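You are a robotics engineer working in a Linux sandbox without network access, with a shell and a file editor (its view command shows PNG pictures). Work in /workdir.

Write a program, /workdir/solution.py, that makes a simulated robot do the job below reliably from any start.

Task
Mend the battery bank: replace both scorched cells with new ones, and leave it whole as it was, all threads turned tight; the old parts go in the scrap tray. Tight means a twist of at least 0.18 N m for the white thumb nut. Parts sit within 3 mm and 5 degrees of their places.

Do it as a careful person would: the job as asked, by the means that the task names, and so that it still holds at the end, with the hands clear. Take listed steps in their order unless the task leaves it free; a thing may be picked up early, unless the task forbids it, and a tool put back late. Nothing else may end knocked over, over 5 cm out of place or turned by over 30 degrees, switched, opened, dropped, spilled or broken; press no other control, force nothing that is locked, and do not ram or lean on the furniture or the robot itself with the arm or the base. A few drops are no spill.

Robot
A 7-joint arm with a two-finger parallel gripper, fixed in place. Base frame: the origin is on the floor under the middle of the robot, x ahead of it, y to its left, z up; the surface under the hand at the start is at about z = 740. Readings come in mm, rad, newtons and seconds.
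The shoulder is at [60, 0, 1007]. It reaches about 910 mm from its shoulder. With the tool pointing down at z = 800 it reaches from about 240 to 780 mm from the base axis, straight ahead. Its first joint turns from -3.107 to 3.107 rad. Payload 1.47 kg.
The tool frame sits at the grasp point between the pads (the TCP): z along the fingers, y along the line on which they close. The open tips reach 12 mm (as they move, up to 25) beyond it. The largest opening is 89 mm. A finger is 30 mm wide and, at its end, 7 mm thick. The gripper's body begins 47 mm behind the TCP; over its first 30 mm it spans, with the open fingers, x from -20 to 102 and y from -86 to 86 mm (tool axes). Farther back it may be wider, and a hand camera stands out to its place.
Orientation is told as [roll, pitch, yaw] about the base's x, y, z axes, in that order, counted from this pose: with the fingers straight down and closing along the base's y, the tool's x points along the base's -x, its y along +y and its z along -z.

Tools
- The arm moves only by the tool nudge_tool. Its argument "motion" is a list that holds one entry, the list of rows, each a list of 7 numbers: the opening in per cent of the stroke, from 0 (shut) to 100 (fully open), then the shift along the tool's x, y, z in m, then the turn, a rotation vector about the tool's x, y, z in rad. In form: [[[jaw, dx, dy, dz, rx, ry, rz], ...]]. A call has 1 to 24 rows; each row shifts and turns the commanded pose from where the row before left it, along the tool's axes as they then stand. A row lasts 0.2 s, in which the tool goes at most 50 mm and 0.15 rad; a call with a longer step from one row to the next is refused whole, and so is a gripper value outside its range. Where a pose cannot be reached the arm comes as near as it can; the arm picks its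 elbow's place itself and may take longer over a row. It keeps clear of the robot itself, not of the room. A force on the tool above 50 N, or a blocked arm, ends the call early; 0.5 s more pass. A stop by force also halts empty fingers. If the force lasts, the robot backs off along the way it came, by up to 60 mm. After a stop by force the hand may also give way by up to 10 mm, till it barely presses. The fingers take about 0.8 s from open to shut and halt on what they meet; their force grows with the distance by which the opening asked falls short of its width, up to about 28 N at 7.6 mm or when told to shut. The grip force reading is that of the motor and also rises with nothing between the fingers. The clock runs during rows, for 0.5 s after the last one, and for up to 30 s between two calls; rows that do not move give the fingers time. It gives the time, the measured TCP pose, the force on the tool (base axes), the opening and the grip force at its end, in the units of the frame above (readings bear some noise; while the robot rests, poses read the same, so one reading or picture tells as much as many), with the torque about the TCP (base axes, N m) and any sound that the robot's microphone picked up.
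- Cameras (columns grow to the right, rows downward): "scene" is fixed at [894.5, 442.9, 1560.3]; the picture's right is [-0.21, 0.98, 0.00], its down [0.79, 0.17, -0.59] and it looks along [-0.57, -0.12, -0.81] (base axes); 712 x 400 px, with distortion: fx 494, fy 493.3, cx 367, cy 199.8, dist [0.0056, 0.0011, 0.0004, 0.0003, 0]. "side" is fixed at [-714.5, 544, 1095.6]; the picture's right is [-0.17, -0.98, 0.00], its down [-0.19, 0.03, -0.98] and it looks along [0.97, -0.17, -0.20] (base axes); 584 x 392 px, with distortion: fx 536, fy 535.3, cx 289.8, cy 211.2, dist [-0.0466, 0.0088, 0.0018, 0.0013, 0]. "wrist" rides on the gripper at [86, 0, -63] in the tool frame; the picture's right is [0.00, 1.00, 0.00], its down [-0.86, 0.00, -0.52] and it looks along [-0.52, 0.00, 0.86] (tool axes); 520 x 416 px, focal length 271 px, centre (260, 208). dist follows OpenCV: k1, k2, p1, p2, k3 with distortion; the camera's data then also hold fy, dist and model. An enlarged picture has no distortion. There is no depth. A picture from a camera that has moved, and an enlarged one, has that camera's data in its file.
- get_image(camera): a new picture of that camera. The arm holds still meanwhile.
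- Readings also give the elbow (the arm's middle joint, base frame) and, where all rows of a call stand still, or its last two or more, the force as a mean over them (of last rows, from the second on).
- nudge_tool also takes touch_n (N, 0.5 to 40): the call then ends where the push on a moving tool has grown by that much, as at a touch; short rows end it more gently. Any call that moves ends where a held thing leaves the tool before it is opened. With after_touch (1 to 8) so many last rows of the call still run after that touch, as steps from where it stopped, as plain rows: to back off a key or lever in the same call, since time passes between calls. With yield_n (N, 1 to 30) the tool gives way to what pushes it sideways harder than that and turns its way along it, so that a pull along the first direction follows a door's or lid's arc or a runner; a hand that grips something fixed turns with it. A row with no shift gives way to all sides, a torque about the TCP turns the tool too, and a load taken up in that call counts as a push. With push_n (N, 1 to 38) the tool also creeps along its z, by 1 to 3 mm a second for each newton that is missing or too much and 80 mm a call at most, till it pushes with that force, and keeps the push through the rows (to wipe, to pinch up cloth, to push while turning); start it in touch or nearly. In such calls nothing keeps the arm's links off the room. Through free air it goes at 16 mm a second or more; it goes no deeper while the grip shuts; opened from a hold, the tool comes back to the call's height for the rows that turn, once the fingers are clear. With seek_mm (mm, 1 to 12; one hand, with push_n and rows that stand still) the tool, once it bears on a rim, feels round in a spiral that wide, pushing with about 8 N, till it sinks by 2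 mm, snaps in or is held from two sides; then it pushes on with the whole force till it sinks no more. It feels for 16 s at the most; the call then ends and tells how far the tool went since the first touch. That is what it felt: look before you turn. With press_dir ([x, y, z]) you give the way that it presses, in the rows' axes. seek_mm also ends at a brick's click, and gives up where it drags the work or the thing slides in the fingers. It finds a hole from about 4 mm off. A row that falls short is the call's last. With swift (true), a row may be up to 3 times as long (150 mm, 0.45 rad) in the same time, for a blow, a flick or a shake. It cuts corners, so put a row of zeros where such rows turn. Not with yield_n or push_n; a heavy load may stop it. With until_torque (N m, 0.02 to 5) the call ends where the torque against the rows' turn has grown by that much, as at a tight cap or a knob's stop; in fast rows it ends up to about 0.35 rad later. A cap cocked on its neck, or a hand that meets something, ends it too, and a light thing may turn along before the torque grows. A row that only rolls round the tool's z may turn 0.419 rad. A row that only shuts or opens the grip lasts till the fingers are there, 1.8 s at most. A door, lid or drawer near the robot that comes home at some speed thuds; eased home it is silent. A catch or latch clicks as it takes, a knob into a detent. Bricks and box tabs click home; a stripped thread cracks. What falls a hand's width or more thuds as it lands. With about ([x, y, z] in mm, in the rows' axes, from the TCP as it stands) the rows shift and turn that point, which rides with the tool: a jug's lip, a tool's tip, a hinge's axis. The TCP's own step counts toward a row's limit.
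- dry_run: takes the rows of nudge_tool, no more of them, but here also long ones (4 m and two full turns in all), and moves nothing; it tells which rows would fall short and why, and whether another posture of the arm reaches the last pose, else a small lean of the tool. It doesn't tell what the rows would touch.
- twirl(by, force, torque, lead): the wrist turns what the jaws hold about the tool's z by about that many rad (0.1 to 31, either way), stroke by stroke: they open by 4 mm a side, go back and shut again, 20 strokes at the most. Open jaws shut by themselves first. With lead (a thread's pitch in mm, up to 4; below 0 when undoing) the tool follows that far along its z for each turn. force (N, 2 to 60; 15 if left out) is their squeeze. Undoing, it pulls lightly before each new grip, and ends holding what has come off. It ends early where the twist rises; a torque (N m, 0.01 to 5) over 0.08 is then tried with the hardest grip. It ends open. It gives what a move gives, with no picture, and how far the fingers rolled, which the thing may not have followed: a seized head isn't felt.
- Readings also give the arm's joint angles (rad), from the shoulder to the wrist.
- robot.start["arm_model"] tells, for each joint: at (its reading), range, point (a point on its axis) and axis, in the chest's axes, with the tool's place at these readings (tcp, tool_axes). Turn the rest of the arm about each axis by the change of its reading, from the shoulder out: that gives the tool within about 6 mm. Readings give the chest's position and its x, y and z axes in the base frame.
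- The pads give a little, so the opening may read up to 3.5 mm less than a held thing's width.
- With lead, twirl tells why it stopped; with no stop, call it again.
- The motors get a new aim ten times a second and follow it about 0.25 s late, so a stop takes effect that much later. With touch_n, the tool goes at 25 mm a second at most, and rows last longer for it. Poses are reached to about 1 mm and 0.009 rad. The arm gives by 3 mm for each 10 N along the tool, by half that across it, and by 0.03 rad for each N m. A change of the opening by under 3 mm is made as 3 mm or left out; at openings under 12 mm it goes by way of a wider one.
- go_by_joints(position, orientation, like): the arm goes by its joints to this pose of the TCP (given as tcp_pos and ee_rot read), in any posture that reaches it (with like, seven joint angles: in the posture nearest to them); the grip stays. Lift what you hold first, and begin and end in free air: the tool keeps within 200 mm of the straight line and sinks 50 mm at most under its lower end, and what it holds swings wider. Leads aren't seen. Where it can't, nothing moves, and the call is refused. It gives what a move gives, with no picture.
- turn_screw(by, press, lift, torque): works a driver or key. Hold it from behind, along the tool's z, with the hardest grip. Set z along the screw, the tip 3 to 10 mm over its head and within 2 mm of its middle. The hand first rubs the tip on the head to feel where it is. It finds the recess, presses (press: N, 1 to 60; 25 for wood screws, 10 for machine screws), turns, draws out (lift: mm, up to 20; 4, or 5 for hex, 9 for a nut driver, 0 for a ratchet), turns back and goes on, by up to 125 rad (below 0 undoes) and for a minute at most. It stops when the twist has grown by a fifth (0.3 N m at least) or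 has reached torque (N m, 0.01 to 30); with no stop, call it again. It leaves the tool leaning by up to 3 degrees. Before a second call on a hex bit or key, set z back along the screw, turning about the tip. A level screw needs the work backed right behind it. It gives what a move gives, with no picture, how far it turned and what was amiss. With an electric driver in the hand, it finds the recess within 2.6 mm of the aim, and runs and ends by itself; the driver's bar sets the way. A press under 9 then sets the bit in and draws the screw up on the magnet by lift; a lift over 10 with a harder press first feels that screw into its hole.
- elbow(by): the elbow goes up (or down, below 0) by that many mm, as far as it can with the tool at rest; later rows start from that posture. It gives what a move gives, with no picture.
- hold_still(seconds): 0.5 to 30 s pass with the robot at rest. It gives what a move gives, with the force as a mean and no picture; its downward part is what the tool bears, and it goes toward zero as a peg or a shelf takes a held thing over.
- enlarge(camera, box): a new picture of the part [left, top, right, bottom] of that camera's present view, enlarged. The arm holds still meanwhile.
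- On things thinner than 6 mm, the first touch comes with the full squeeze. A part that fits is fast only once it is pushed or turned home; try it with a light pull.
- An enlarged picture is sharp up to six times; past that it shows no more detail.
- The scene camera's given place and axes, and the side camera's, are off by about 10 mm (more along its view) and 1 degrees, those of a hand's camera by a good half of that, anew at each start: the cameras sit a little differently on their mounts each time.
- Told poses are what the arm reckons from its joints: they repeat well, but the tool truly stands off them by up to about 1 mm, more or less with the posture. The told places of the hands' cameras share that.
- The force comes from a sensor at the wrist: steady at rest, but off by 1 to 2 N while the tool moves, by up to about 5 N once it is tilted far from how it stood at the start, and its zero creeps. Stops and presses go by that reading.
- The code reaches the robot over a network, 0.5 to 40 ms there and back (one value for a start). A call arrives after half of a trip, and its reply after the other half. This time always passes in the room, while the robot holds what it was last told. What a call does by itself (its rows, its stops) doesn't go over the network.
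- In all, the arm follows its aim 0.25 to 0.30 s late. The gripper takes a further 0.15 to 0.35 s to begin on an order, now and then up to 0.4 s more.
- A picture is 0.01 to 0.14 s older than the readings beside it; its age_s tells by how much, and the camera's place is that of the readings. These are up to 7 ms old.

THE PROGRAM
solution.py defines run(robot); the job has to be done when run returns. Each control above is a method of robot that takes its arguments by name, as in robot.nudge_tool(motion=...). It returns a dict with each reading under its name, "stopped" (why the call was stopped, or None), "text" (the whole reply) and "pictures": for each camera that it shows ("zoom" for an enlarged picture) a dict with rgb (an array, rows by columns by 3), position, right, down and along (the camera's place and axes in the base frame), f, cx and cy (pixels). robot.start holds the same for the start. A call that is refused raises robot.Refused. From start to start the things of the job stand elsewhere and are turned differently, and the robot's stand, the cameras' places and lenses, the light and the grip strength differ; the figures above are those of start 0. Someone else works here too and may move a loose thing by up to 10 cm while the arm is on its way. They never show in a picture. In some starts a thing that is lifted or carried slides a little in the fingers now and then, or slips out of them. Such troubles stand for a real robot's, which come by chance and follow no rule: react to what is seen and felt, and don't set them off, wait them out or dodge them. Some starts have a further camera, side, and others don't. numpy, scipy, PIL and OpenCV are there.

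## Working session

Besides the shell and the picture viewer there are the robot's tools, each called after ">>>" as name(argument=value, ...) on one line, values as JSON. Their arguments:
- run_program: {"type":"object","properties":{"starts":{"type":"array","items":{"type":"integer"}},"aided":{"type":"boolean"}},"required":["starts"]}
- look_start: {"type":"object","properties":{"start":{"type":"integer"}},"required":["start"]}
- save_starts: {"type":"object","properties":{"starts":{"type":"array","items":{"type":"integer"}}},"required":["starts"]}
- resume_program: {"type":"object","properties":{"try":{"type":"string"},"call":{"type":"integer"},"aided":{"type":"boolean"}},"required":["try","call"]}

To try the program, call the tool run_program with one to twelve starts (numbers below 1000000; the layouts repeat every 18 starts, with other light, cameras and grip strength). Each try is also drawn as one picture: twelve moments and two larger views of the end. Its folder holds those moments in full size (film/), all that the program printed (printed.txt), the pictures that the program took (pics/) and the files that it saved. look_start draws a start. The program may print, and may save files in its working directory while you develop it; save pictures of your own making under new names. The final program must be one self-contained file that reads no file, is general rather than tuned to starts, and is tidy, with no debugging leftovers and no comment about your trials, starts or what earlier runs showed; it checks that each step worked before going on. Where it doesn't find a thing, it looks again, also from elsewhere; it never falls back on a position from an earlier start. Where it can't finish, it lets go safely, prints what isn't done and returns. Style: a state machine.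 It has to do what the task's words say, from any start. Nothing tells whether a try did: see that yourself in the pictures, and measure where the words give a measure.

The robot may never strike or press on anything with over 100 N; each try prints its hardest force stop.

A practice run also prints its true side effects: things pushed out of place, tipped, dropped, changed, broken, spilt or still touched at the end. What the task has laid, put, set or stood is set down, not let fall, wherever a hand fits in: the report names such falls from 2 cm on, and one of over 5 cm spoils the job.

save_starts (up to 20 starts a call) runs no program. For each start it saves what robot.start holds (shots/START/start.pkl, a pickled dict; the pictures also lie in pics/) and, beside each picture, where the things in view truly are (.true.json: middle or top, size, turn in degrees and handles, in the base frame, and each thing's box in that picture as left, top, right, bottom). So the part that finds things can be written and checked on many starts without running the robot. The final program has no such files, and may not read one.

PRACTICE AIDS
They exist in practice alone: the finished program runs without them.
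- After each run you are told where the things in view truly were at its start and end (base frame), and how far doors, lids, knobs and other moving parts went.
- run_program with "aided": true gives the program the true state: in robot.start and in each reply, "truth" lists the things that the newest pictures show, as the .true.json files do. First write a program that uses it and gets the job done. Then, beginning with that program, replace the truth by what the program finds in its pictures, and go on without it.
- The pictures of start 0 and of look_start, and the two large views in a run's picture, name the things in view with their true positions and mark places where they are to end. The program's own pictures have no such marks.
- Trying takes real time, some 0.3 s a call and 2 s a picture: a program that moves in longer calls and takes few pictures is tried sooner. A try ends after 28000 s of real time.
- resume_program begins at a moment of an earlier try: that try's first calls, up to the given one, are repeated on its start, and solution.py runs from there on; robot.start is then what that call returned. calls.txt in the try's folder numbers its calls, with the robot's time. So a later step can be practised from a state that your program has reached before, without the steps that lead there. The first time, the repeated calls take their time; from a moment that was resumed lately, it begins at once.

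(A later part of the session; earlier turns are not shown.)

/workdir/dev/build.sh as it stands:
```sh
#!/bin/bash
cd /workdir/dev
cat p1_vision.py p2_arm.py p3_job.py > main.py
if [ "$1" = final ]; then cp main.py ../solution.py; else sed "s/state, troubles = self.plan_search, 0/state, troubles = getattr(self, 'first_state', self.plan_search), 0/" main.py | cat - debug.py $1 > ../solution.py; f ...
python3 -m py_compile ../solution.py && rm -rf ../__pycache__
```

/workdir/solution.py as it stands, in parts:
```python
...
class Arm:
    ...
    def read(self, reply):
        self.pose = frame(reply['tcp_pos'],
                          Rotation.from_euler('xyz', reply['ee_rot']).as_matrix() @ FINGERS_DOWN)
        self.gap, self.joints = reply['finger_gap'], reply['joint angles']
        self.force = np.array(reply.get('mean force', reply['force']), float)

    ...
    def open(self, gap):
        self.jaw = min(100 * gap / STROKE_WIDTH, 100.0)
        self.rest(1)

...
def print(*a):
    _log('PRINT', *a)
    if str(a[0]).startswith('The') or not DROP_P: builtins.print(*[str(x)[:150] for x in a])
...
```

View /tmp/m.png

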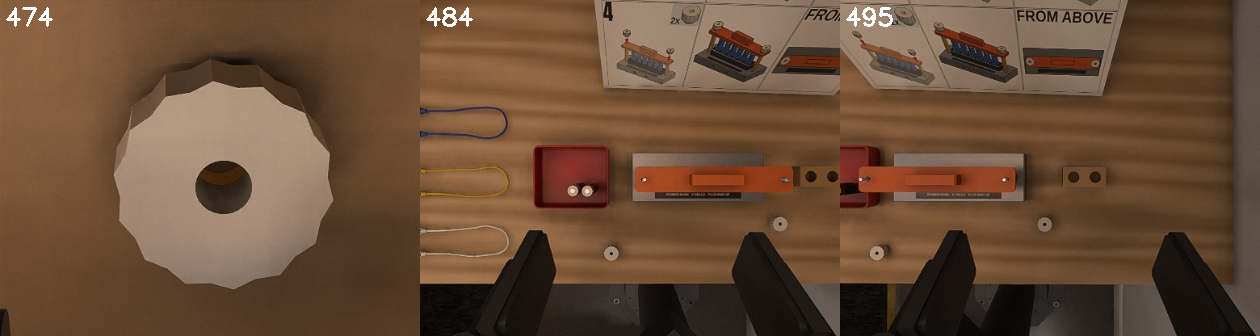

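```bash
cd /workdir/dev; ./build.sh final; awk 'length>120{print FILENAME": "FNR": "length}' p1_vision.py p2_arm.py p3_job.py
```

```text
(no output)
```

>>> run_program(starts=[212,213,214,215,216,217,218,219,220,221,222,223])

```text
start 212: the program ran to its end; ended at 838 s after 579 calls; force stops 0; side effects: none; picture: runs/038_start212/film.png
truly, at the start (base frame, mm): blue cell middle [413.0, 576.0, 798.0], turned -45.0 degrees; blue cell middle [610.0, 465.0, 772.0], turned 135.0 degrees; blue cell middle [450.0, 539.0, 798.0], turned -45.0 degrees; blue cell middle [468.0, 520.0, 798.0], turned -45.0 degrees; blue cell middle [682.0, 327.0, 772.0], turned 85.0 degrees; blue cell middle [505.0, 484.0, 798.0], turned -45.0 degrees; orange contact lid middle [459.0, 530.0, 844.0], turned -45.0 degrees; white thumb nut middle [390.0, 599.0, 846.0], turned -45.0 degrees; white thumb nut middle [528.0, 460.0, 846.0], turned -45.0 degrees; scorched cell middle [431.0, 557.0, 798.0], turned -45.0 degrees; scorched cell middle [486.0, 502.0, 798.0], turned -45.0 degrees; scrap tray top [303.0, 685.0, 744.0], turned -45.0 degrees
truly, at the end (base frame, mm): blue cell middle [412.0, 575.0, 798.0], turned -45.0 degrees; blue cell middle [431.0, 556.0, 798.0], turned 90.0 degrees; blue cell middle [449.0, 538.0, 798.0], turned -45.0 degrees; blue cell middle [467.0, 520.0, 798.0], turned -45.0 degrees; blue cell middle [486.0, 502.0, 798.0], turned 27.0 degrees; blue cell middle [504.0, 483.0, 798.0], turned -45.0 degrees; orange contact lid middle [457.0, 529.0, 844.0], turned -45.0 degrees; white thumb nut middle [388.0, 598.0, 846.0], turned -90.0 degrees; white thumb nut middle [527.0, 460.0, 846.0], turned -75.0 degrees;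 scorched cell middle [314.0, 645.0, 776.0], turned -45.0 degrees; scorched cell middle [297.0, 661.0, 776.0], turned -45.0 degrees; scrap tray top [303.0, 685.0, 744.0], turned -45.0 degrees; cell holder middle [614.0, 374.0, 750.0], turned -45.0 degrees; battery bank case middle [458.0, 529.0, 795.0], turned -45.0 degrees; leaflet middle [676.0, 633.0, 873.0], turned -58.0 degrees
The battery bank is mended.

start 213: the program ran to its end; ended at 775 s after 524 calls; force stops 0; side effects: none; picture: runs/038_start213/film.png
truly, at the start (base frame, mm): blue cell middle [307.0, 540.0, 798.0], turned -45.0 degrees; blue cell middle [233.0, 408.0, 772.0], turned -62.0 degrees; blue cell middle [344.0, 503.0, 798.0], turned -45.0 degrees; blue cell middle [362.0, 485.0, 798.0], turned -45.0 degrees; blue cell middle [553.0, 469.0, 772.0], turned 64.0 degrees; blue cell middle [399.0, 448.0, 798.0], turned -45.0 degrees; orange contact lid middle [353.0, 494.0, 844.0], turned -45.0 degrees; white thumb nut middle [284.0, 564.0, 846.0], turned -45.0 degrees; white thumb nut middle [422.0, 425.0, 846.0], turned -45.0 degrees; scorched cell middle [325.0, 522.0, 798.0], turned -45.0 degrees; scorched cell middle [380.0, 467.0, 798.0], turned -45.0 degrees; scrap tray top [197.0, 650.0, 744.0], turned -45.0 degrees; battery bank case middle [353.0, 494.0, 795.0], turned -45.0 degrees
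truly, at the end (base frame, mm): blue cell middle [305.0, 538.0, 798.0], turned -45.0 degrees; blue cell middle [324.0, 520.0, 798.0], turned -62.0 degrees; blue cell middle [342.0, 502.0, 798.0], turned -45.0 degrees; blue cell middle [360.0, 483.0, 798.0], turned -45.0 degrees; blue cell middle [378.0, 465.0, 798.0], turned 64.0 degrees; blue cell middle [397.0, 447.0, 798.0], turned -45.0 degrees; orange contact lid middle [351.0, 492.0, 844.0], turned -45.0 degrees; white thumb nut middle [282.0, 562.0, 846.0], turned -101.0 degrees; white thumb nut middle [421.0, 423.0, 846.0], turned -95.0 degrees; scorched cell middle [207.0, 611.0, 776.0], turned -45.0 degrees; scorched cell middle [193.0, 627.0, 776.0], turned -45.0 degrees; scrap tray top [197.0, 650.0, 744.0], turned -45.0 degrees; cell holder middle [508.0, 339.0, 750.0], turned -45.0 degrees; battery bank case middle [351.0, 492.0, 795.0], turned -45.0 degrees
The battery bank is mended.

start 214: the program ran to its end; ended at 769 s after 526 calls; force stops 0; side effects: none; picture: runs/038_start214/film.png
truly, at the start (base frame, mm): blue cell middle [378.0, 470.0, 798.0], turned -45.0 degrees; blue cell middle [278.0, 344.0, 772.0], turned -86.0 degrees; blue cell middle [414.0, 433.0, 798.0], turned -45.0 degrees; blue cell middle [433.0, 414.0, 798.0], turned -45.0 degrees; blue cell middle [609.0, 129.0, 772.0], turned 130.0 degrees; blue cell middle [470.0, 378.0, 798.0], turned -45.0 degrees; orange contact lid middle [424.0, 424.0, 844.0], turned -45.0 degrees; white thumb nut middle [354.0, 493.0, 846.0], turned -45.0 degrees; white thumb nut middle [493.0, 354.0, 846.0], turned -45.0 degrees; scorched cell middle [396.0, 451.0, 798.0], turned -45.0 degrees; scorched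 cell middle [451.0, 396.0, 798.0], turned -45.0 degrees; scrap tray top [268.0, 579.0, 744.0], turned -45.0 degrees; cell holder middle [579.0, 268.0, 750.0], turned -45.0 degrees
truly, at the end (base frame, mm): blue cell middle [376.0, 469.0, 798.0], turned -45.0 degrees; blue cell middle [395.0, 450.0, 798.0], turned -85.0 degrees; blue cell middle [413.0, 432.0, 798.0], turned -45.0 degrees; blue cell middle [431.0, 413.0, 798.0], turned -45.0 degrees; blue cell middle [450.0, 395.0, 798.0], turned 129.0 degrees; blue cell middle [468.0, 377.0, 798.0], turned -45.0 degrees; orange contact lid middle [422.0, 424.0, 844.0], turned -45.0 degrees; white thumb nut middle [353.0, 492.0, 846.0], turned -88.0 degrees; white thumb nut middle [491.0, 353.0, 846.0], turned -71.0 degrees; scorched cell middle [280.0, 539.0, 776.0], turned -45.0 degrees; scorched cell middle [263.0, 556.0, 776.0], turned -45.0 degrees; scrap tray top [268.0, 579.0, 744.0], turned -45.0 degrees; cell holder middle [579.0, 268.0, 750.0], turned -45.0 degrees; battery bank case middle [422.0, 423.0, 795.0], turned -45.0 degrees; leaflet middle [580.0, 573.0, 873.0], turned -41.0 degrees
The battery bank is mended.

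start 215: the program ran to its end; ended at 833 s after 592 calls; force stops 0; side effects: none; picture: runs/038_start215/film.png
truly, at the start (base frame, mm): blue cell middle [699.0, 115.0, 798.0], turned -90.0 degrees; blue cell middle [632.0, -196.0, 772.0], turned 148.0 degrees; blue cell middle [699.0, 63.0, 798.0], turned -90.0 degrees; blue cell middle [699.0, 37.0, 798.0], turned -90.0 degrees; blue cell middle [874.0, 94.0, 772.0], turned 99.0 degrees; blue cell middle [699.0, -15.0, 798.0], turned -90.0 degrees; orange contact lid middle [699.0, 50.0, 844.0], turned -90.0 degrees; white thumb nut middle [699.0, 148.0, 846.0], turned -90.0 degrees; white thumb nut middle [699.0, -48.0, 846.0], turned -90.0 degrees; scorched cell middle [699.0, 89.0, 798.0], turned -90.0 degrees; scorched cell middle [699.0, 11.0, 798.0], turned -90.0 degrees; scrap tray top [699.0, 270.0, 744.0], turned -90.0 degrees
truly, at the end (base frame, mm): blue cell middle [698.0, 115.0, 798.0], turned -90.0 degrees; blue cell middle [698.0, 11.0, 798.0], turned 147.0 degrees; blue cell middle [698.0, 63.0, 798.0], turned -90.0 degrees; blue cell middle [698.0, 37.0, 798.0], turned -90.0 degrees; blue cell middle [699.0, 89.0, 798.0], turned 84.0 degrees; blue cell middle [698.0, -15.0, 798.0], turned -90.0 degrees; orange contact lid middle [698.0, 50.0, 844.0], turned -90.0 degrees; white thumb nut middle [698.0, 148.0, 846.0], turned -133.0 degrees; white thumb nut middle [697.0, -48.0, 846.0], turned -118.0 degrees; scorched cell middle [678.0, 235.0, 776.0], turned -90.0 degrees; scorched cell middle [680.0, 258.0, 776.0], turned -90.0 degrees; scrap tray top [699.0, 270.0, 744.0], turned -90.0 degrees; cell holder middle [699.0, -170.0, 750.0], turned -90.0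 degrees; battery bank case middle [698.0, 50.0, 795.0], turned -90.0 degrees; leaflet middle [1020.0, 29.0, 873.0], turned -96.0 degrees
fit_nut: the thumb nut is not where it was
The battery bank is mended.

start 216: the program ran to its end; ended at 786 s after 547 calls; force stops 0; side effects: none; picture: runs/038_start216/film.png
truly, at the start (base frame, mm): blue cell middle [378.0, 470.0, 798.0], turned -45.0 degrees; blue cell middle [566.0, 353.0, 772.0], turned 104.0 degrees; blue cell middle [414.0, 433.0, 798.0], turned -45.0 degrees; blue cell middle [433.0, 414.0, 798.0], turned -45.0 degrees; blue cell middle [622.0, 177.0, 772.0], turned 6.0 degrees; blue cell middle [470.0, 378.0, 798.0], turned -45.0 degrees; orange contact lid middle [424.0, 424.0, 844.0], turned -45.0 degrees; white thumb nut middle [354.0, 493.0, 846.0], turned -45.0 degrees; white thumb nut middle [493.0, 354.0, 846.0], turned -45.0 degrees; scorched cell middle [396.0, 451.0, 798.0], turned -45.0 degrees; scorched cell middle [451.0, 396.0, 798.0], turned -45.0 degrees; scrap tray top [268.0, 579.0, 744.0], turned -45.0 degrees; battery bank case middle [424.0, 424.0, 795.0], turned -45.0 degrees; cell holder middle [579.0, 268.0, 750.0], turned -45.0 degrees; leaflet middle [645.0, 570.0, 873.0], turned -55.0 degrees; scrap tray middle [268.0, 579.0, 755.0], turned -45.0 degrees
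truly, at the end (base frame, mm): blue cell middle [377.0, 468.0, 798.0], turned -46.0 degrees; blue cell middle [395.0, 450.0, 798.0], turned 102.0 degrees; blue cell middle [413.0, 431.0, 798.0], turned -45.0 degrees; blue cell middle [431.0, 413.0, 798.0], turned -45.0 degrees; blue cell middle [450.0, 394.0, 798.0], turned 6.0 degrees; blue cell middle [468.0, 376.0, 798.0], turned -45.0 degrees; orange contact lid middle [422.0, 422.0, 844.0], turned -45.0 degrees; white thumb nut middle [353.0, 492.0, 846.0], turned -89.0 degrees; white thumb nut middle [491.0, 352.0, 846.0], turned -72.0 degrees; scorched cell middle [279.0, 540.0, 776.0], turned -45.0 degrees; scorched cell middle [263.0, 556.0, 776.0], turned -46.0 degrees; scrap tray top [268.0, 579.0, 744.0], turned -45.0 degrees; cell holder middle [579.0, 268.0, 750.0], turned -45.0 degrees; battery bank case middle [422.0, 422.0, 795.0], turned -45.0 degrees; leaflet middle [645.0, 570.0, 873.0], turned -55.0 degrees
The battery bank is mended.

start 217: the program ran to its end; ended at 751 s after 542 calls; force stops 0; side effects: none; picture: runs/038_start217/film.png
truly, at the start (base frame, mm): blue cell middle [448.0, 399.0, 798.0], turned -45.0 degrees; blue cell middle [619.0, 270.0, 772.0], turned 28.0 degrees; blue cell middle [485.0, 362.0, 798.0], turned -45.0 degrees; blue cell middle [503.0, 344.0, 798.0], turned -45.0 degrees; blue cell middle [524.0, 443.0, 772.0], turned -27.0 degrees; blue cell middle [540.0, 307.0, 798.0], turned -45.0 degrees; orange contact lid middle [494.0, 353.0, 844.0], turned -45.0 degrees; white thumb nut middle [425.0, 422.0, 846.0], turned -45.0 degrees; white thumb nut middle [564.0, 284.0, 846.0], turned -45.0 degrees; scorched cell middle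 [467.0, 380.0, 798.0], turned -45.0 degrees; scorched cell middle [522.0, 325.0, 798.0], turned -45.0 degrees; scrap tray top [339.0, 508.0, 744.0], turned -45.0 degrees; scrap tray middle [339.0, 508.0, 755.0], turned -45.0 degrees; battery bank case middle [494.0, 353.0, 795.0], turned -45.0 degrees; leaflet middle [641.0, 571.0, 873.0], turned -45.0 degrees
truly, at the end (base frame, mm): blue cell middle [448.0, 397.0, 798.0], turned -45.0 degrees; blue cell middle [521.0, 323.0, 798.0], turned 28.0 degrees; blue cell middle [485.0, 360.0, 798.0], turned -45.0 degrees; blue cell middle [503.0, 342.0, 798.0], turned -45.0 degrees; blue cell middle [466.0, 379.0, 798.0], turned -28.0 degrees; blue cell middle [540.0, 305.0, 798.0], turned -45.0 degrees; orange contact lid middle [494.0, 351.0, 844.0], turned -45.0 degrees; white thumb nut middle [425.0, 420.0, 846.0], turned -74.0 degrees; white thumb nut middle [563.0, 282.0, 846.0], turned -58.0 degrees; scorched cell middle [349.0, 470.0, 776.0], turned -45.0 degrees; scorched cell middle [334.0, 486.0, 776.0], turned -45.0 degrees; scrap tray top [339.0, 508.0, 744.0], turned -45.0 degrees; cell holder middle [650.0, 197.0, 750.0], turned -45.0 degrees; battery bank case middle [494.0, 351.0, 795.0], turned -45.0 degrees; leaflet middle [641.0, 571.0, 873.0], turned -45.0 degrees
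The battery bank is mended.

start 218: the program ran to its end; ended at 1063 s after 758 calls; force stops 0; side effects: none; picture: runs/038_start218/film.png
truly, at the start (base frame, mm): blue cell middle [307.0, 470.0, 798.0], turned -45.0 degrees; blue cell middle [441.0, 460.0, 772.0], turned -27.0 degrees; blue cell middle [344.0, 433.0, 798.0], turned -45.0 degrees; blue cell middle [362.0, 414.0, 798.0], turned -45.0 degrees; blue cell middle [614.0, 330.0, 772.0], turned 178.0 degrees; blue cell middle [399.0, 378.0, 798.0], turned -45.0 degrees; orange contact lid middle [353.0, 424.0, 844.0], turned -45.0 degrees; white thumb nut middle [284.0, 493.0, 846.0], turned -45.0 degrees; white thumb nut middle [422.0, 354.0, 846.0], turned -45.0 degrees; scorched cell middle [325.0, 451.0, 798.0], turned -45.0 degrees; scorched cell middle [380.0, 396.0, 798.0], turned -45.0 degrees; scrap tray top [197.0, 579.0, 744.0], turned -45.0 degrees; cell holder middle [508.0, 268.0, 750.0], turned -45.0 degrees; battery bank case middle [353.0, 424.0, 795.0], turned -45.0 degrees
truly, at the end (base frame, mm): blue cell middle [306.0, 467.0, 798.0], turned -46.0 degrees; blue cell middle [378.0, 392.0, 798.0], turned -27.0 degrees; blue cell middle [342.0, 429.0, 798.0], turned -46.0 degrees; blue cell middle [360.0, 411.0, 798.0], turned -46.0 degrees; blue cell middle [324.0, 448.0, 798.0], turned 178.0 degrees; blue cell middle [396.0, 374.0, 798.0], turned -46.0 degrees; orange contact lid middle [351.0, 421.0, 844.0], turned -46.0 degrees; white thumb nut middle [420.0, 350.0, 846.0], turned -129.0 degrees; white thumb nut middle [283.0, 490.0, 846.0], turned -76.0 degrees; scorched cell middle [209.0, 540.0, 776.0], turned -45.0 degrees; scorched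 cell middle [191.0, 556.0, 776.0], turned -45.0 degrees; scrap tray top [197.0, 579.0, 744.0], turned -45.0 degrees; cell holder middle [508.0, 268.0, 750.0], turned -45.0 degrees; battery bank case middle [351.0, 420.0, 795.0], turned -46.0 degrees; leaflet middle [491.0, 622.0, 873.0], turned -50.0 degrees
undo_nut: a move was stopped: stopped in row 5: the held thing left the tool; the commanded pose is now the measured one
fit_nut: the thumb nut is not where it was
fit_nut: a move was stopped: stopped in row 5: the held thing left the tool; the commanded pose is now the measured one
The battery bank is mended.

start 219: the program ran to its end; ended at 784 s after 551 calls; force stops 0; side effects: none; picture: runs/038_start219/film.png
truly, at the start (base frame, mm): blue cell middle [749.0, 65.0, 798.0], turned -90.0 degrees; blue cell middle [647.0, -62.0, 772.0], turned 144.0 degrees; blue cell middle [749.0, 13.0, 798.0], turned -90.0 degrees; blue cell middle [749.0, -13.0, 798.0], turned -90.0 degrees; blue cell middle [873.0, -162.0, 772.0], turned 130.0 degrees; blue cell middle [749.0, -65.0, 798.0], turned -90.0 degrees; orange contact lid middle [749.0, 0.0, 844.0], turned -90.0 degrees; white thumb nut middle [749.0, 98.0, 846.0], turned -90.0 degrees; white thumb nut middle [749.0, -98.0, 846.0], turned -90.0 degrees; scorched cell middle [749.0, 39.0, 798.0], turned -90.0 degrees; scorched cell middle [749.0, -39.0, 798.0], turned -90.0 degrees; scrap tray top [749.0, 220.0, 744.0], turned -90.0 degrees; white patch lead middle [629.0, 413.0, 742.0]; white plug middle [608.0, 515.0, 746.0], turned -180.0 degrees; white plug middle [650.0, 515.0, 746.0], turned 0.0 degrees
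truly, at the end (base frame, mm): blue cell middle [748.0, 65.0, 798.0], turned -90.0 degrees; blue cell middle [748.0, -38.0, 798.0], turned 144.0 degrees; blue cell middle [748.0, 13.0, 798.0], turned -90.0 degrees; blue cell middle [748.0, -13.0, 798.0], turned -90.0 degrees; blue cell middle [748.0, 40.0, 798.0], turned 159.0 degrees; blue cell middle [748.0, -65.0, 798.0], turned -90.0 degrees; orange contact lid middle [748.0, 1.0, 844.0], turned -90.0 degrees; white thumb nut middle [748.0, 98.0, 846.0], turned -129.0 degrees; white thumb nut middle [748.0, -98.0, 846.0], turned -108.0 degrees; scorched cell middle [729.0, 185.0, 776.0], turned -90.0 degrees; scorched cell middle [729.0, 208.0, 776.0], turned -90.0 degrees; scrap tray top [749.0, 220.0, 744.0], turned -90.0 degrees; cell holder middle [749.0, -220.0, 750.0], turned -90.0 degrees; battery bank case middle [748.0, 0.0, 795.0], turned -90.0 degrees
The battery bank is mended.

start 220: the program ran to its end; ended at 765 s after 540 calls; force stops 0; side effects: none; picture: runs/038_start220/film.png
truly, at the start (base frame, mm): blue cell middle [342.0, 505.0, 798.0], turned -45.0 degrees; blue cell middle [588.0, 178.0, 772.0], turned 42.0 degrees; blue cell middle [379.0, 468.0, 798.0], turned -45.0 degrees; blue cell middle [397.0, 450.0, 798.0], turned -45.0 degrees; blue cell middle [634.0, 266.0, 772.0], turned -26.0 degrees; blue cell middle [434.0, 413.0, 798.0], turned -45.0 degrees; orange contact lid middle [388.0, 459.0, 844.0], turned -45.0 degrees; white thumb nut middle [319.0, 528.0, 846.0], turned -45.0 degrees; white thumb nut middle [458.0, 390.0, 846.0], turned -45.0 degrees; scorched cell middle [361.0, 486.0, 798.0], turned -45.0 degrees; scorched cell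 middle [416.0, 431.0, 798.0], turned -45.0 degrees; scrap tray top [278.0, 619.0, 744.0], turned -137.0 degrees; battery bank case middle [388.0, 459.0, 795.0], turned -45.0 degrees; scrap tray middle [278.0, 619.0, 755.0], turned -137.0 degrees
truly, at the end (base frame, mm): blue cell middle [341.0, 504.0, 798.0], turned -45.0 degrees; blue cell middle [415.0, 430.0, 798.0], turned 42.0 degrees; blue cell middle [378.0, 467.0, 798.0], turned -45.0 degrees; blue cell middle [396.0, 449.0, 798.0], turned -45.0 degrees; blue cell middle [360.0, 486.0, 798.0], turned -26.0 degrees; blue cell middle [433.0, 412.0, 798.0], turned -45.0 degrees; orange contact lid middle [387.0, 458.0, 844.0], turned -45.0 degrees; white thumb nut middle [317.0, 527.0, 846.0], turned -106.0 degrees; white thumb nut middle [456.0, 389.0, 846.0], turned -74.0 degrees; scorched cell middle [265.0, 579.0, 776.0], turned -45.0 degrees; scorched cell middle [243.0, 603.0, 776.0], turned -45.0 degrees; scrap tray top [278.0, 619.0, 744.0], turned -137.0 degrees; cell holder middle [544.0, 303.0, 750.0], turned -45.0 degrees; battery bank case middle [387.0, 458.0, 795.0], turned -45.0 degrees; leaflet middle [575.0, 657.0, 873.0], turned -47.0 degrees
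The battery bank is mended.

start 221: the program ran to its end; ended at 855 s after 597 calls; force stops 0; side effects: none; picture: runs/038_start221/film.png
truly, at the start (base frame, mm): blue cell middle [342.0, 576.0, 798.0], turned -45.0 degrees; blue cell middle [683.0, 466.0, 772.0], turned 179.0 degrees; blue cell middle [379.0, 539.0, 798.0], turned -45.0 degrees; blue cell middle [397.0, 520.0, 798.0], turned -45.0 degrees; blue cell middle [590.0, 502.0, 772.0], turned -173.0 degrees; blue cell middle [434.0, 484.0, 798.0], turned -45.0 degrees; orange contact lid middle [388.0, 530.0, 844.0], turned -45.0 degrees; white thumb nut middle [319.0, 599.0, 846.0], turned -45.0 degrees; white thumb nut middle [458.0, 460.0, 846.0], turned -45.0 degrees; scorched cell middle [361.0, 557.0, 798.0], turned -45.0 degrees; scorched cell middle [416.0, 502.0, 798.0], turned -45.0 degrees; scrap tray top [233.0, 685.0, 744.0], turned -45.0 degrees; cell holder middle [544.0, 374.0, 750.0], turned -45.0 degrees; battery bank case middle [388.0, 530.0, 795.0], turned -45.0 degrees
truly, at the end (base frame, mm): blue cell middle [340.0, 573.0, 798.0], turned -45.0 degrees; blue cell middle [359.0, 555.0, 798.0], turned 133.0 degrees; blue cell middle [377.0, 536.0, 798.0], turned -45.0 degrees; blue cell middle [395.0, 517.0, 798.0], turned -45.0 degrees; blue cell middle [414.0, 499.0, 798.0], turned -112.0 degrees; blue cell middle [432.0, 481.0, 798.0], turned -45.0 degrees; orange contact lid middle [385.0, 527.0, 844.0], turned -45.0 degrees; white thumb nut middle [317.0, 596.0, 846.0], turned -97.0 degrees; white thumb nut middle [456.0, 457.0, 846.0], turned -86.0 degrees; scorched cell middle [243.0, 646.0, 776.0], turned -45.0 degrees; scorched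 cell middle [227.0, 663.0, 776.0], turned -45.0 degrees; scrap tray top [233.0, 685.0, 744.0], turned -45.0 degrees; cell holder middle [544.0, 374.0, 750.0], turned -45.0 degrees; battery bank case middle [386.0, 527.0, 795.0], turned -45.0 degrees
fit_nut: a move was stopped: stopped in row 4: the held thing left the tool; the commanded pose is now the measured one
The battery bank is mended.

start 222: the program ran to its end; ended at 804 s after 558 calls; force stops 0; side effects: none; picture: runs/038_start222/film.png
truly, at the start (base frame, mm): blue cell middle [378.0, 470.0, 798.0], turned -45.0 degrees; blue cell middle [674.0, 218.0, 772.0], turned 38.0 degrees; blue cell middle [414.0, 433.0, 798.0], turned -45.0 degrees; blue cell middle [433.0, 414.0, 798.0], turned -45.0 degrees; blue cell middle [551.0, 231.0, 772.0], turned -40.0 degrees; blue cell middle [470.0, 378.0, 798.0], turned -45.0 degrees; orange contact lid middle [424.0, 424.0, 844.0], turned -45.0 degrees; white thumb nut middle [354.0, 493.0, 846.0], turned -45.0 degrees; white thumb nut middle [493.0, 354.0, 846.0], turned -45.0 degrees; scorched cell middle [396.0, 451.0, 798.0], turned -45.0 degrees; scorched cell middle [451.0, 396.0, 798.0], turned -45.0 degrees; scrap tray top [268.0, 579.0, 744.0], turned -45.0 degrees; scrap tray middle [268.0, 579.0, 755.0], turned -45.0 degrees; white patch lead middle [47.0, 631.0, 742.0]; battery bank case middle [424.0, 424.0, 795.0], turned -45.0 degrees; yellow patch lead middle [125.0, 709.0, 742.0]
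truly, at the end (base frame, mm): blue cell middle [376.0, 466.0, 798.0], turned -45.0 degrees; blue cell middle [395.0, 448.0, 798.0], turned 38.0 degrees; blue cell middle [413.0, 430.0, 798.0], turned -45.0 degrees; blue cell middle [432.0, 411.0, 798.0], turned -45.0 degrees; blue cell middle [450.0, 394.0, 798.0], turned -39.0 degrees; blue cell middle [469.0, 375.0, 798.0], turned -44.0 degrees; orange contact lid middle [422.0, 421.0, 844.0], turned -45.0 degrees; white thumb nut middle [353.0, 489.0, 846.0], turned -87.0 degrees; white thumb nut middle [492.0, 352.0, 846.0], turned -70.0 degrees; scorched cell middle [279.0, 540.0, 776.0], turned -45.0 degrees; scorched cell middle [264.0, 556.0, 776.0], turned -45.0 degrees; scrap tray top [268.0, 579.0, 744.0], turned -45.0 degrees; cell holder middle [579.0, 268.0, 750.0], turned -45.0 degrees; battery bank case middle [422.0, 421.0, 795.0], turned -45.0 degrees; leaflet middle [544.0, 629.0, 873.0], turned -54.0 degrees
The battery bank is mended.

start 223: the program ran to its end; ended at 773 s after 534 calls; force stops 0; side effects: none; picture: runs/038_start223/film.png
truly, at the start (base frame, mm): blue cell middle [342.0, 434.0, 798.0], turned -45.0 degrees; blue cell middle [321.0, 233.0, 772.0], turned 170.0 degrees; blue cell middle [379.0, 397.0, 798.0], turned -45.0 degrees; blue cell middle [397.0, 379.0, 798.0], turned -45.0 degrees; blue cell middle [487.0, 143.0, 772.0], turned -118.0 degrees; blue cell middle [434.0, 342.0, 798.0], turned -45.0 degrees; orange contact lid middle [388.0, 388.0, 844.0], turned -45.0 degrees; white thumb nut middle [319.0, 457.0, 846.0], turned -45.0 degrees; white thumb nut middle [458.0, 319.0, 846.0], turned -45.0 degrees; scorched cell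 middle [361.0, 416.0, 798.0], turned -45.0 degrees; scorched cell middle [416.0, 361.0, 798.0], turned -45.0 degrees; scrap tray top [233.0, 544.0, 744.0], turned -45.0 degrees; battery bank case middle [388.0, 388.0, 795.0], turned -45.0 degrees; cell holder middle [544.0, 233.0, 750.0], turned -45.0 degrees; leaflet middle [600.0, 533.0, 873.0], turned -47.0 degrees
truly, at the end (base frame, mm): blue cell middle [341.0, 432.0, 798.0], turned -46.0 degrees; blue cell middle [415.0, 358.0, 798.0], turned 169.0 degrees; blue cell middle [377.0, 395.0, 798.0], turned -46.0 degrees; blue cell middle [396.0, 377.0, 798.0], turned -46.0 degrees; blue cell middle [359.0, 414.0, 798.0], turned -119.0 degrees; blue cell middle [432.0, 340.0, 798.0], turned -46.0 degrees; orange contact lid middle [387.0, 387.0, 844.0], turned -46.0 degrees; white thumb nut middle [318.0, 456.0, 846.0], turned -105.0 degrees; white thumb nut middle [455.0, 316.0, 846.0], turned -68.0 degrees; scorched cell middle [243.0, 504.0, 776.0], turned -45.0 degrees; scorched cell middle [222.0, 527.0, 776.0], turned -46.0 degrees; scrap tray top [233.0, 544.0, 744.0], turned -45.0 degrees; cell holder middle [544.0, 233.0, 750.0], turned -45.0 degrees; battery bank case middle [387.0, 386.0, 795.0], turned -46.0 degrees; leaflet middle [600.0, 533.0, 873.0], turned -47.0 degrees
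The battery bank is mended.
```

```bash
cd /workdir/dev; cat t16.py; python3 sum.py 026_start58 | cut -c1-150 | tail -8
```

```text
# grips for a loose thing in a dumped state
import sys,pickle
src=open('/workdir/dev/main.py').read(); exec(src)
d=open('/workdir/dev/debug.py').read(); _S={}; exec(d[d.index('def _all'):d.index('for _n in _STATES')])
class R:
    class Refused(Exception): pass
    def __init__(s,st): s.start=st
def job(run,n=None):
    j=Job(R(pickle.load(open(f'/workdir/runs/{run}/start.pkl','rb')))); D=pickle.load(open(f'/workdir/runs/{run}/dumps.pkl','rb'))
    print(_restore(j,run,n or max(D))); j.arm.pose=j.arm.aim; j.arm.joints=[0]*7; return j
if __name__=='__main__':
    j=job(sys.argv[1]); t=j.parts[int(sys.argv[2])]; print(t.name,np.round(inverse(j.bank.pose)@t.pose,2))
    ob=j.obstacles(t); out=[]
    for g in j.grips(t,ANY_LEAN):
        h=j.hover_pose(t,g.pose); P=j.arm.line(h,g.pose,15); y,l=yaw_and_lean(g.pose)
        out.append((round(j.room(P,ob,g.span+14),1),round(g.span),round(np.degrees(wrap(y-j.yaw))),np.round(l@j.bank.pose[:3,:3],2).tolist(),all(map(j.arm.reaches,(g.pose,h,shifted(g.pose,UP*125)))),round(j.arm.roll_at(g.pose),2)))
    for o in sorted(out,reverse=True)[:8]: print(o)
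== 026_start58
INJECT drop thumb nut from [-97.0,-3.0,140.0] row 0 of 4
    #123 T nut[-101,-54,15]t118y-8
INJECT drop scorched cell from [39.0,-72.0,50.0] row 8 of 12
PRINT fit_nut: the hand cannot get at the thumb nut
   (x8)
PRINT The job is not finished: nuts not tightened (2).
```

```bash
cd /workdir; ls -la solution.py dev/p*.py; wc solution.py; cat dev/build.sh; ls runs | tail -15; python3 -c "import ast;ast.parse(open('solution.py').read());print('parses')"
```

```text
-rw-r--r-- 1 agent agent 20551 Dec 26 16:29 dev/p1_vision.py
-rw-r--r-- 1 agent agent  6940 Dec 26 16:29 dev/p2_arm.py
-rw-r--r-- 1 agent agent 56890 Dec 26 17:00 dev/p3_job.py
-rw-r--r-- 1 agent agent  5518 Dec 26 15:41 dev/plan.py
-rw-r--r-- 1 agent agent 84381 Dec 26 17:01 solution.py
 1712  9872 84381 solution.py
#!/bin/bash
cd /workdir/dev
cat p1_vision.py p2_arm.py p3_job.py > main.py
if [ "$1" = final ]; then cp main.py ../solution.py; else sed "s/state, troubles = self.plan_search, 0/state, troubles = getattr(self, 'first_state', self.plan_search), 0/" main.py | cat - debug.py $1 > ../solution.py; fi
python3 -m py_compile ../solution.py && rm -rf ../__pycache__
036_start210
036_start211
037_start204
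038_start212
038_start213
038_start214
038_start215
038_start216
038_start217
038_start218
038_start219
038_start220
038_start221
038_start222
038_start223
parses
```

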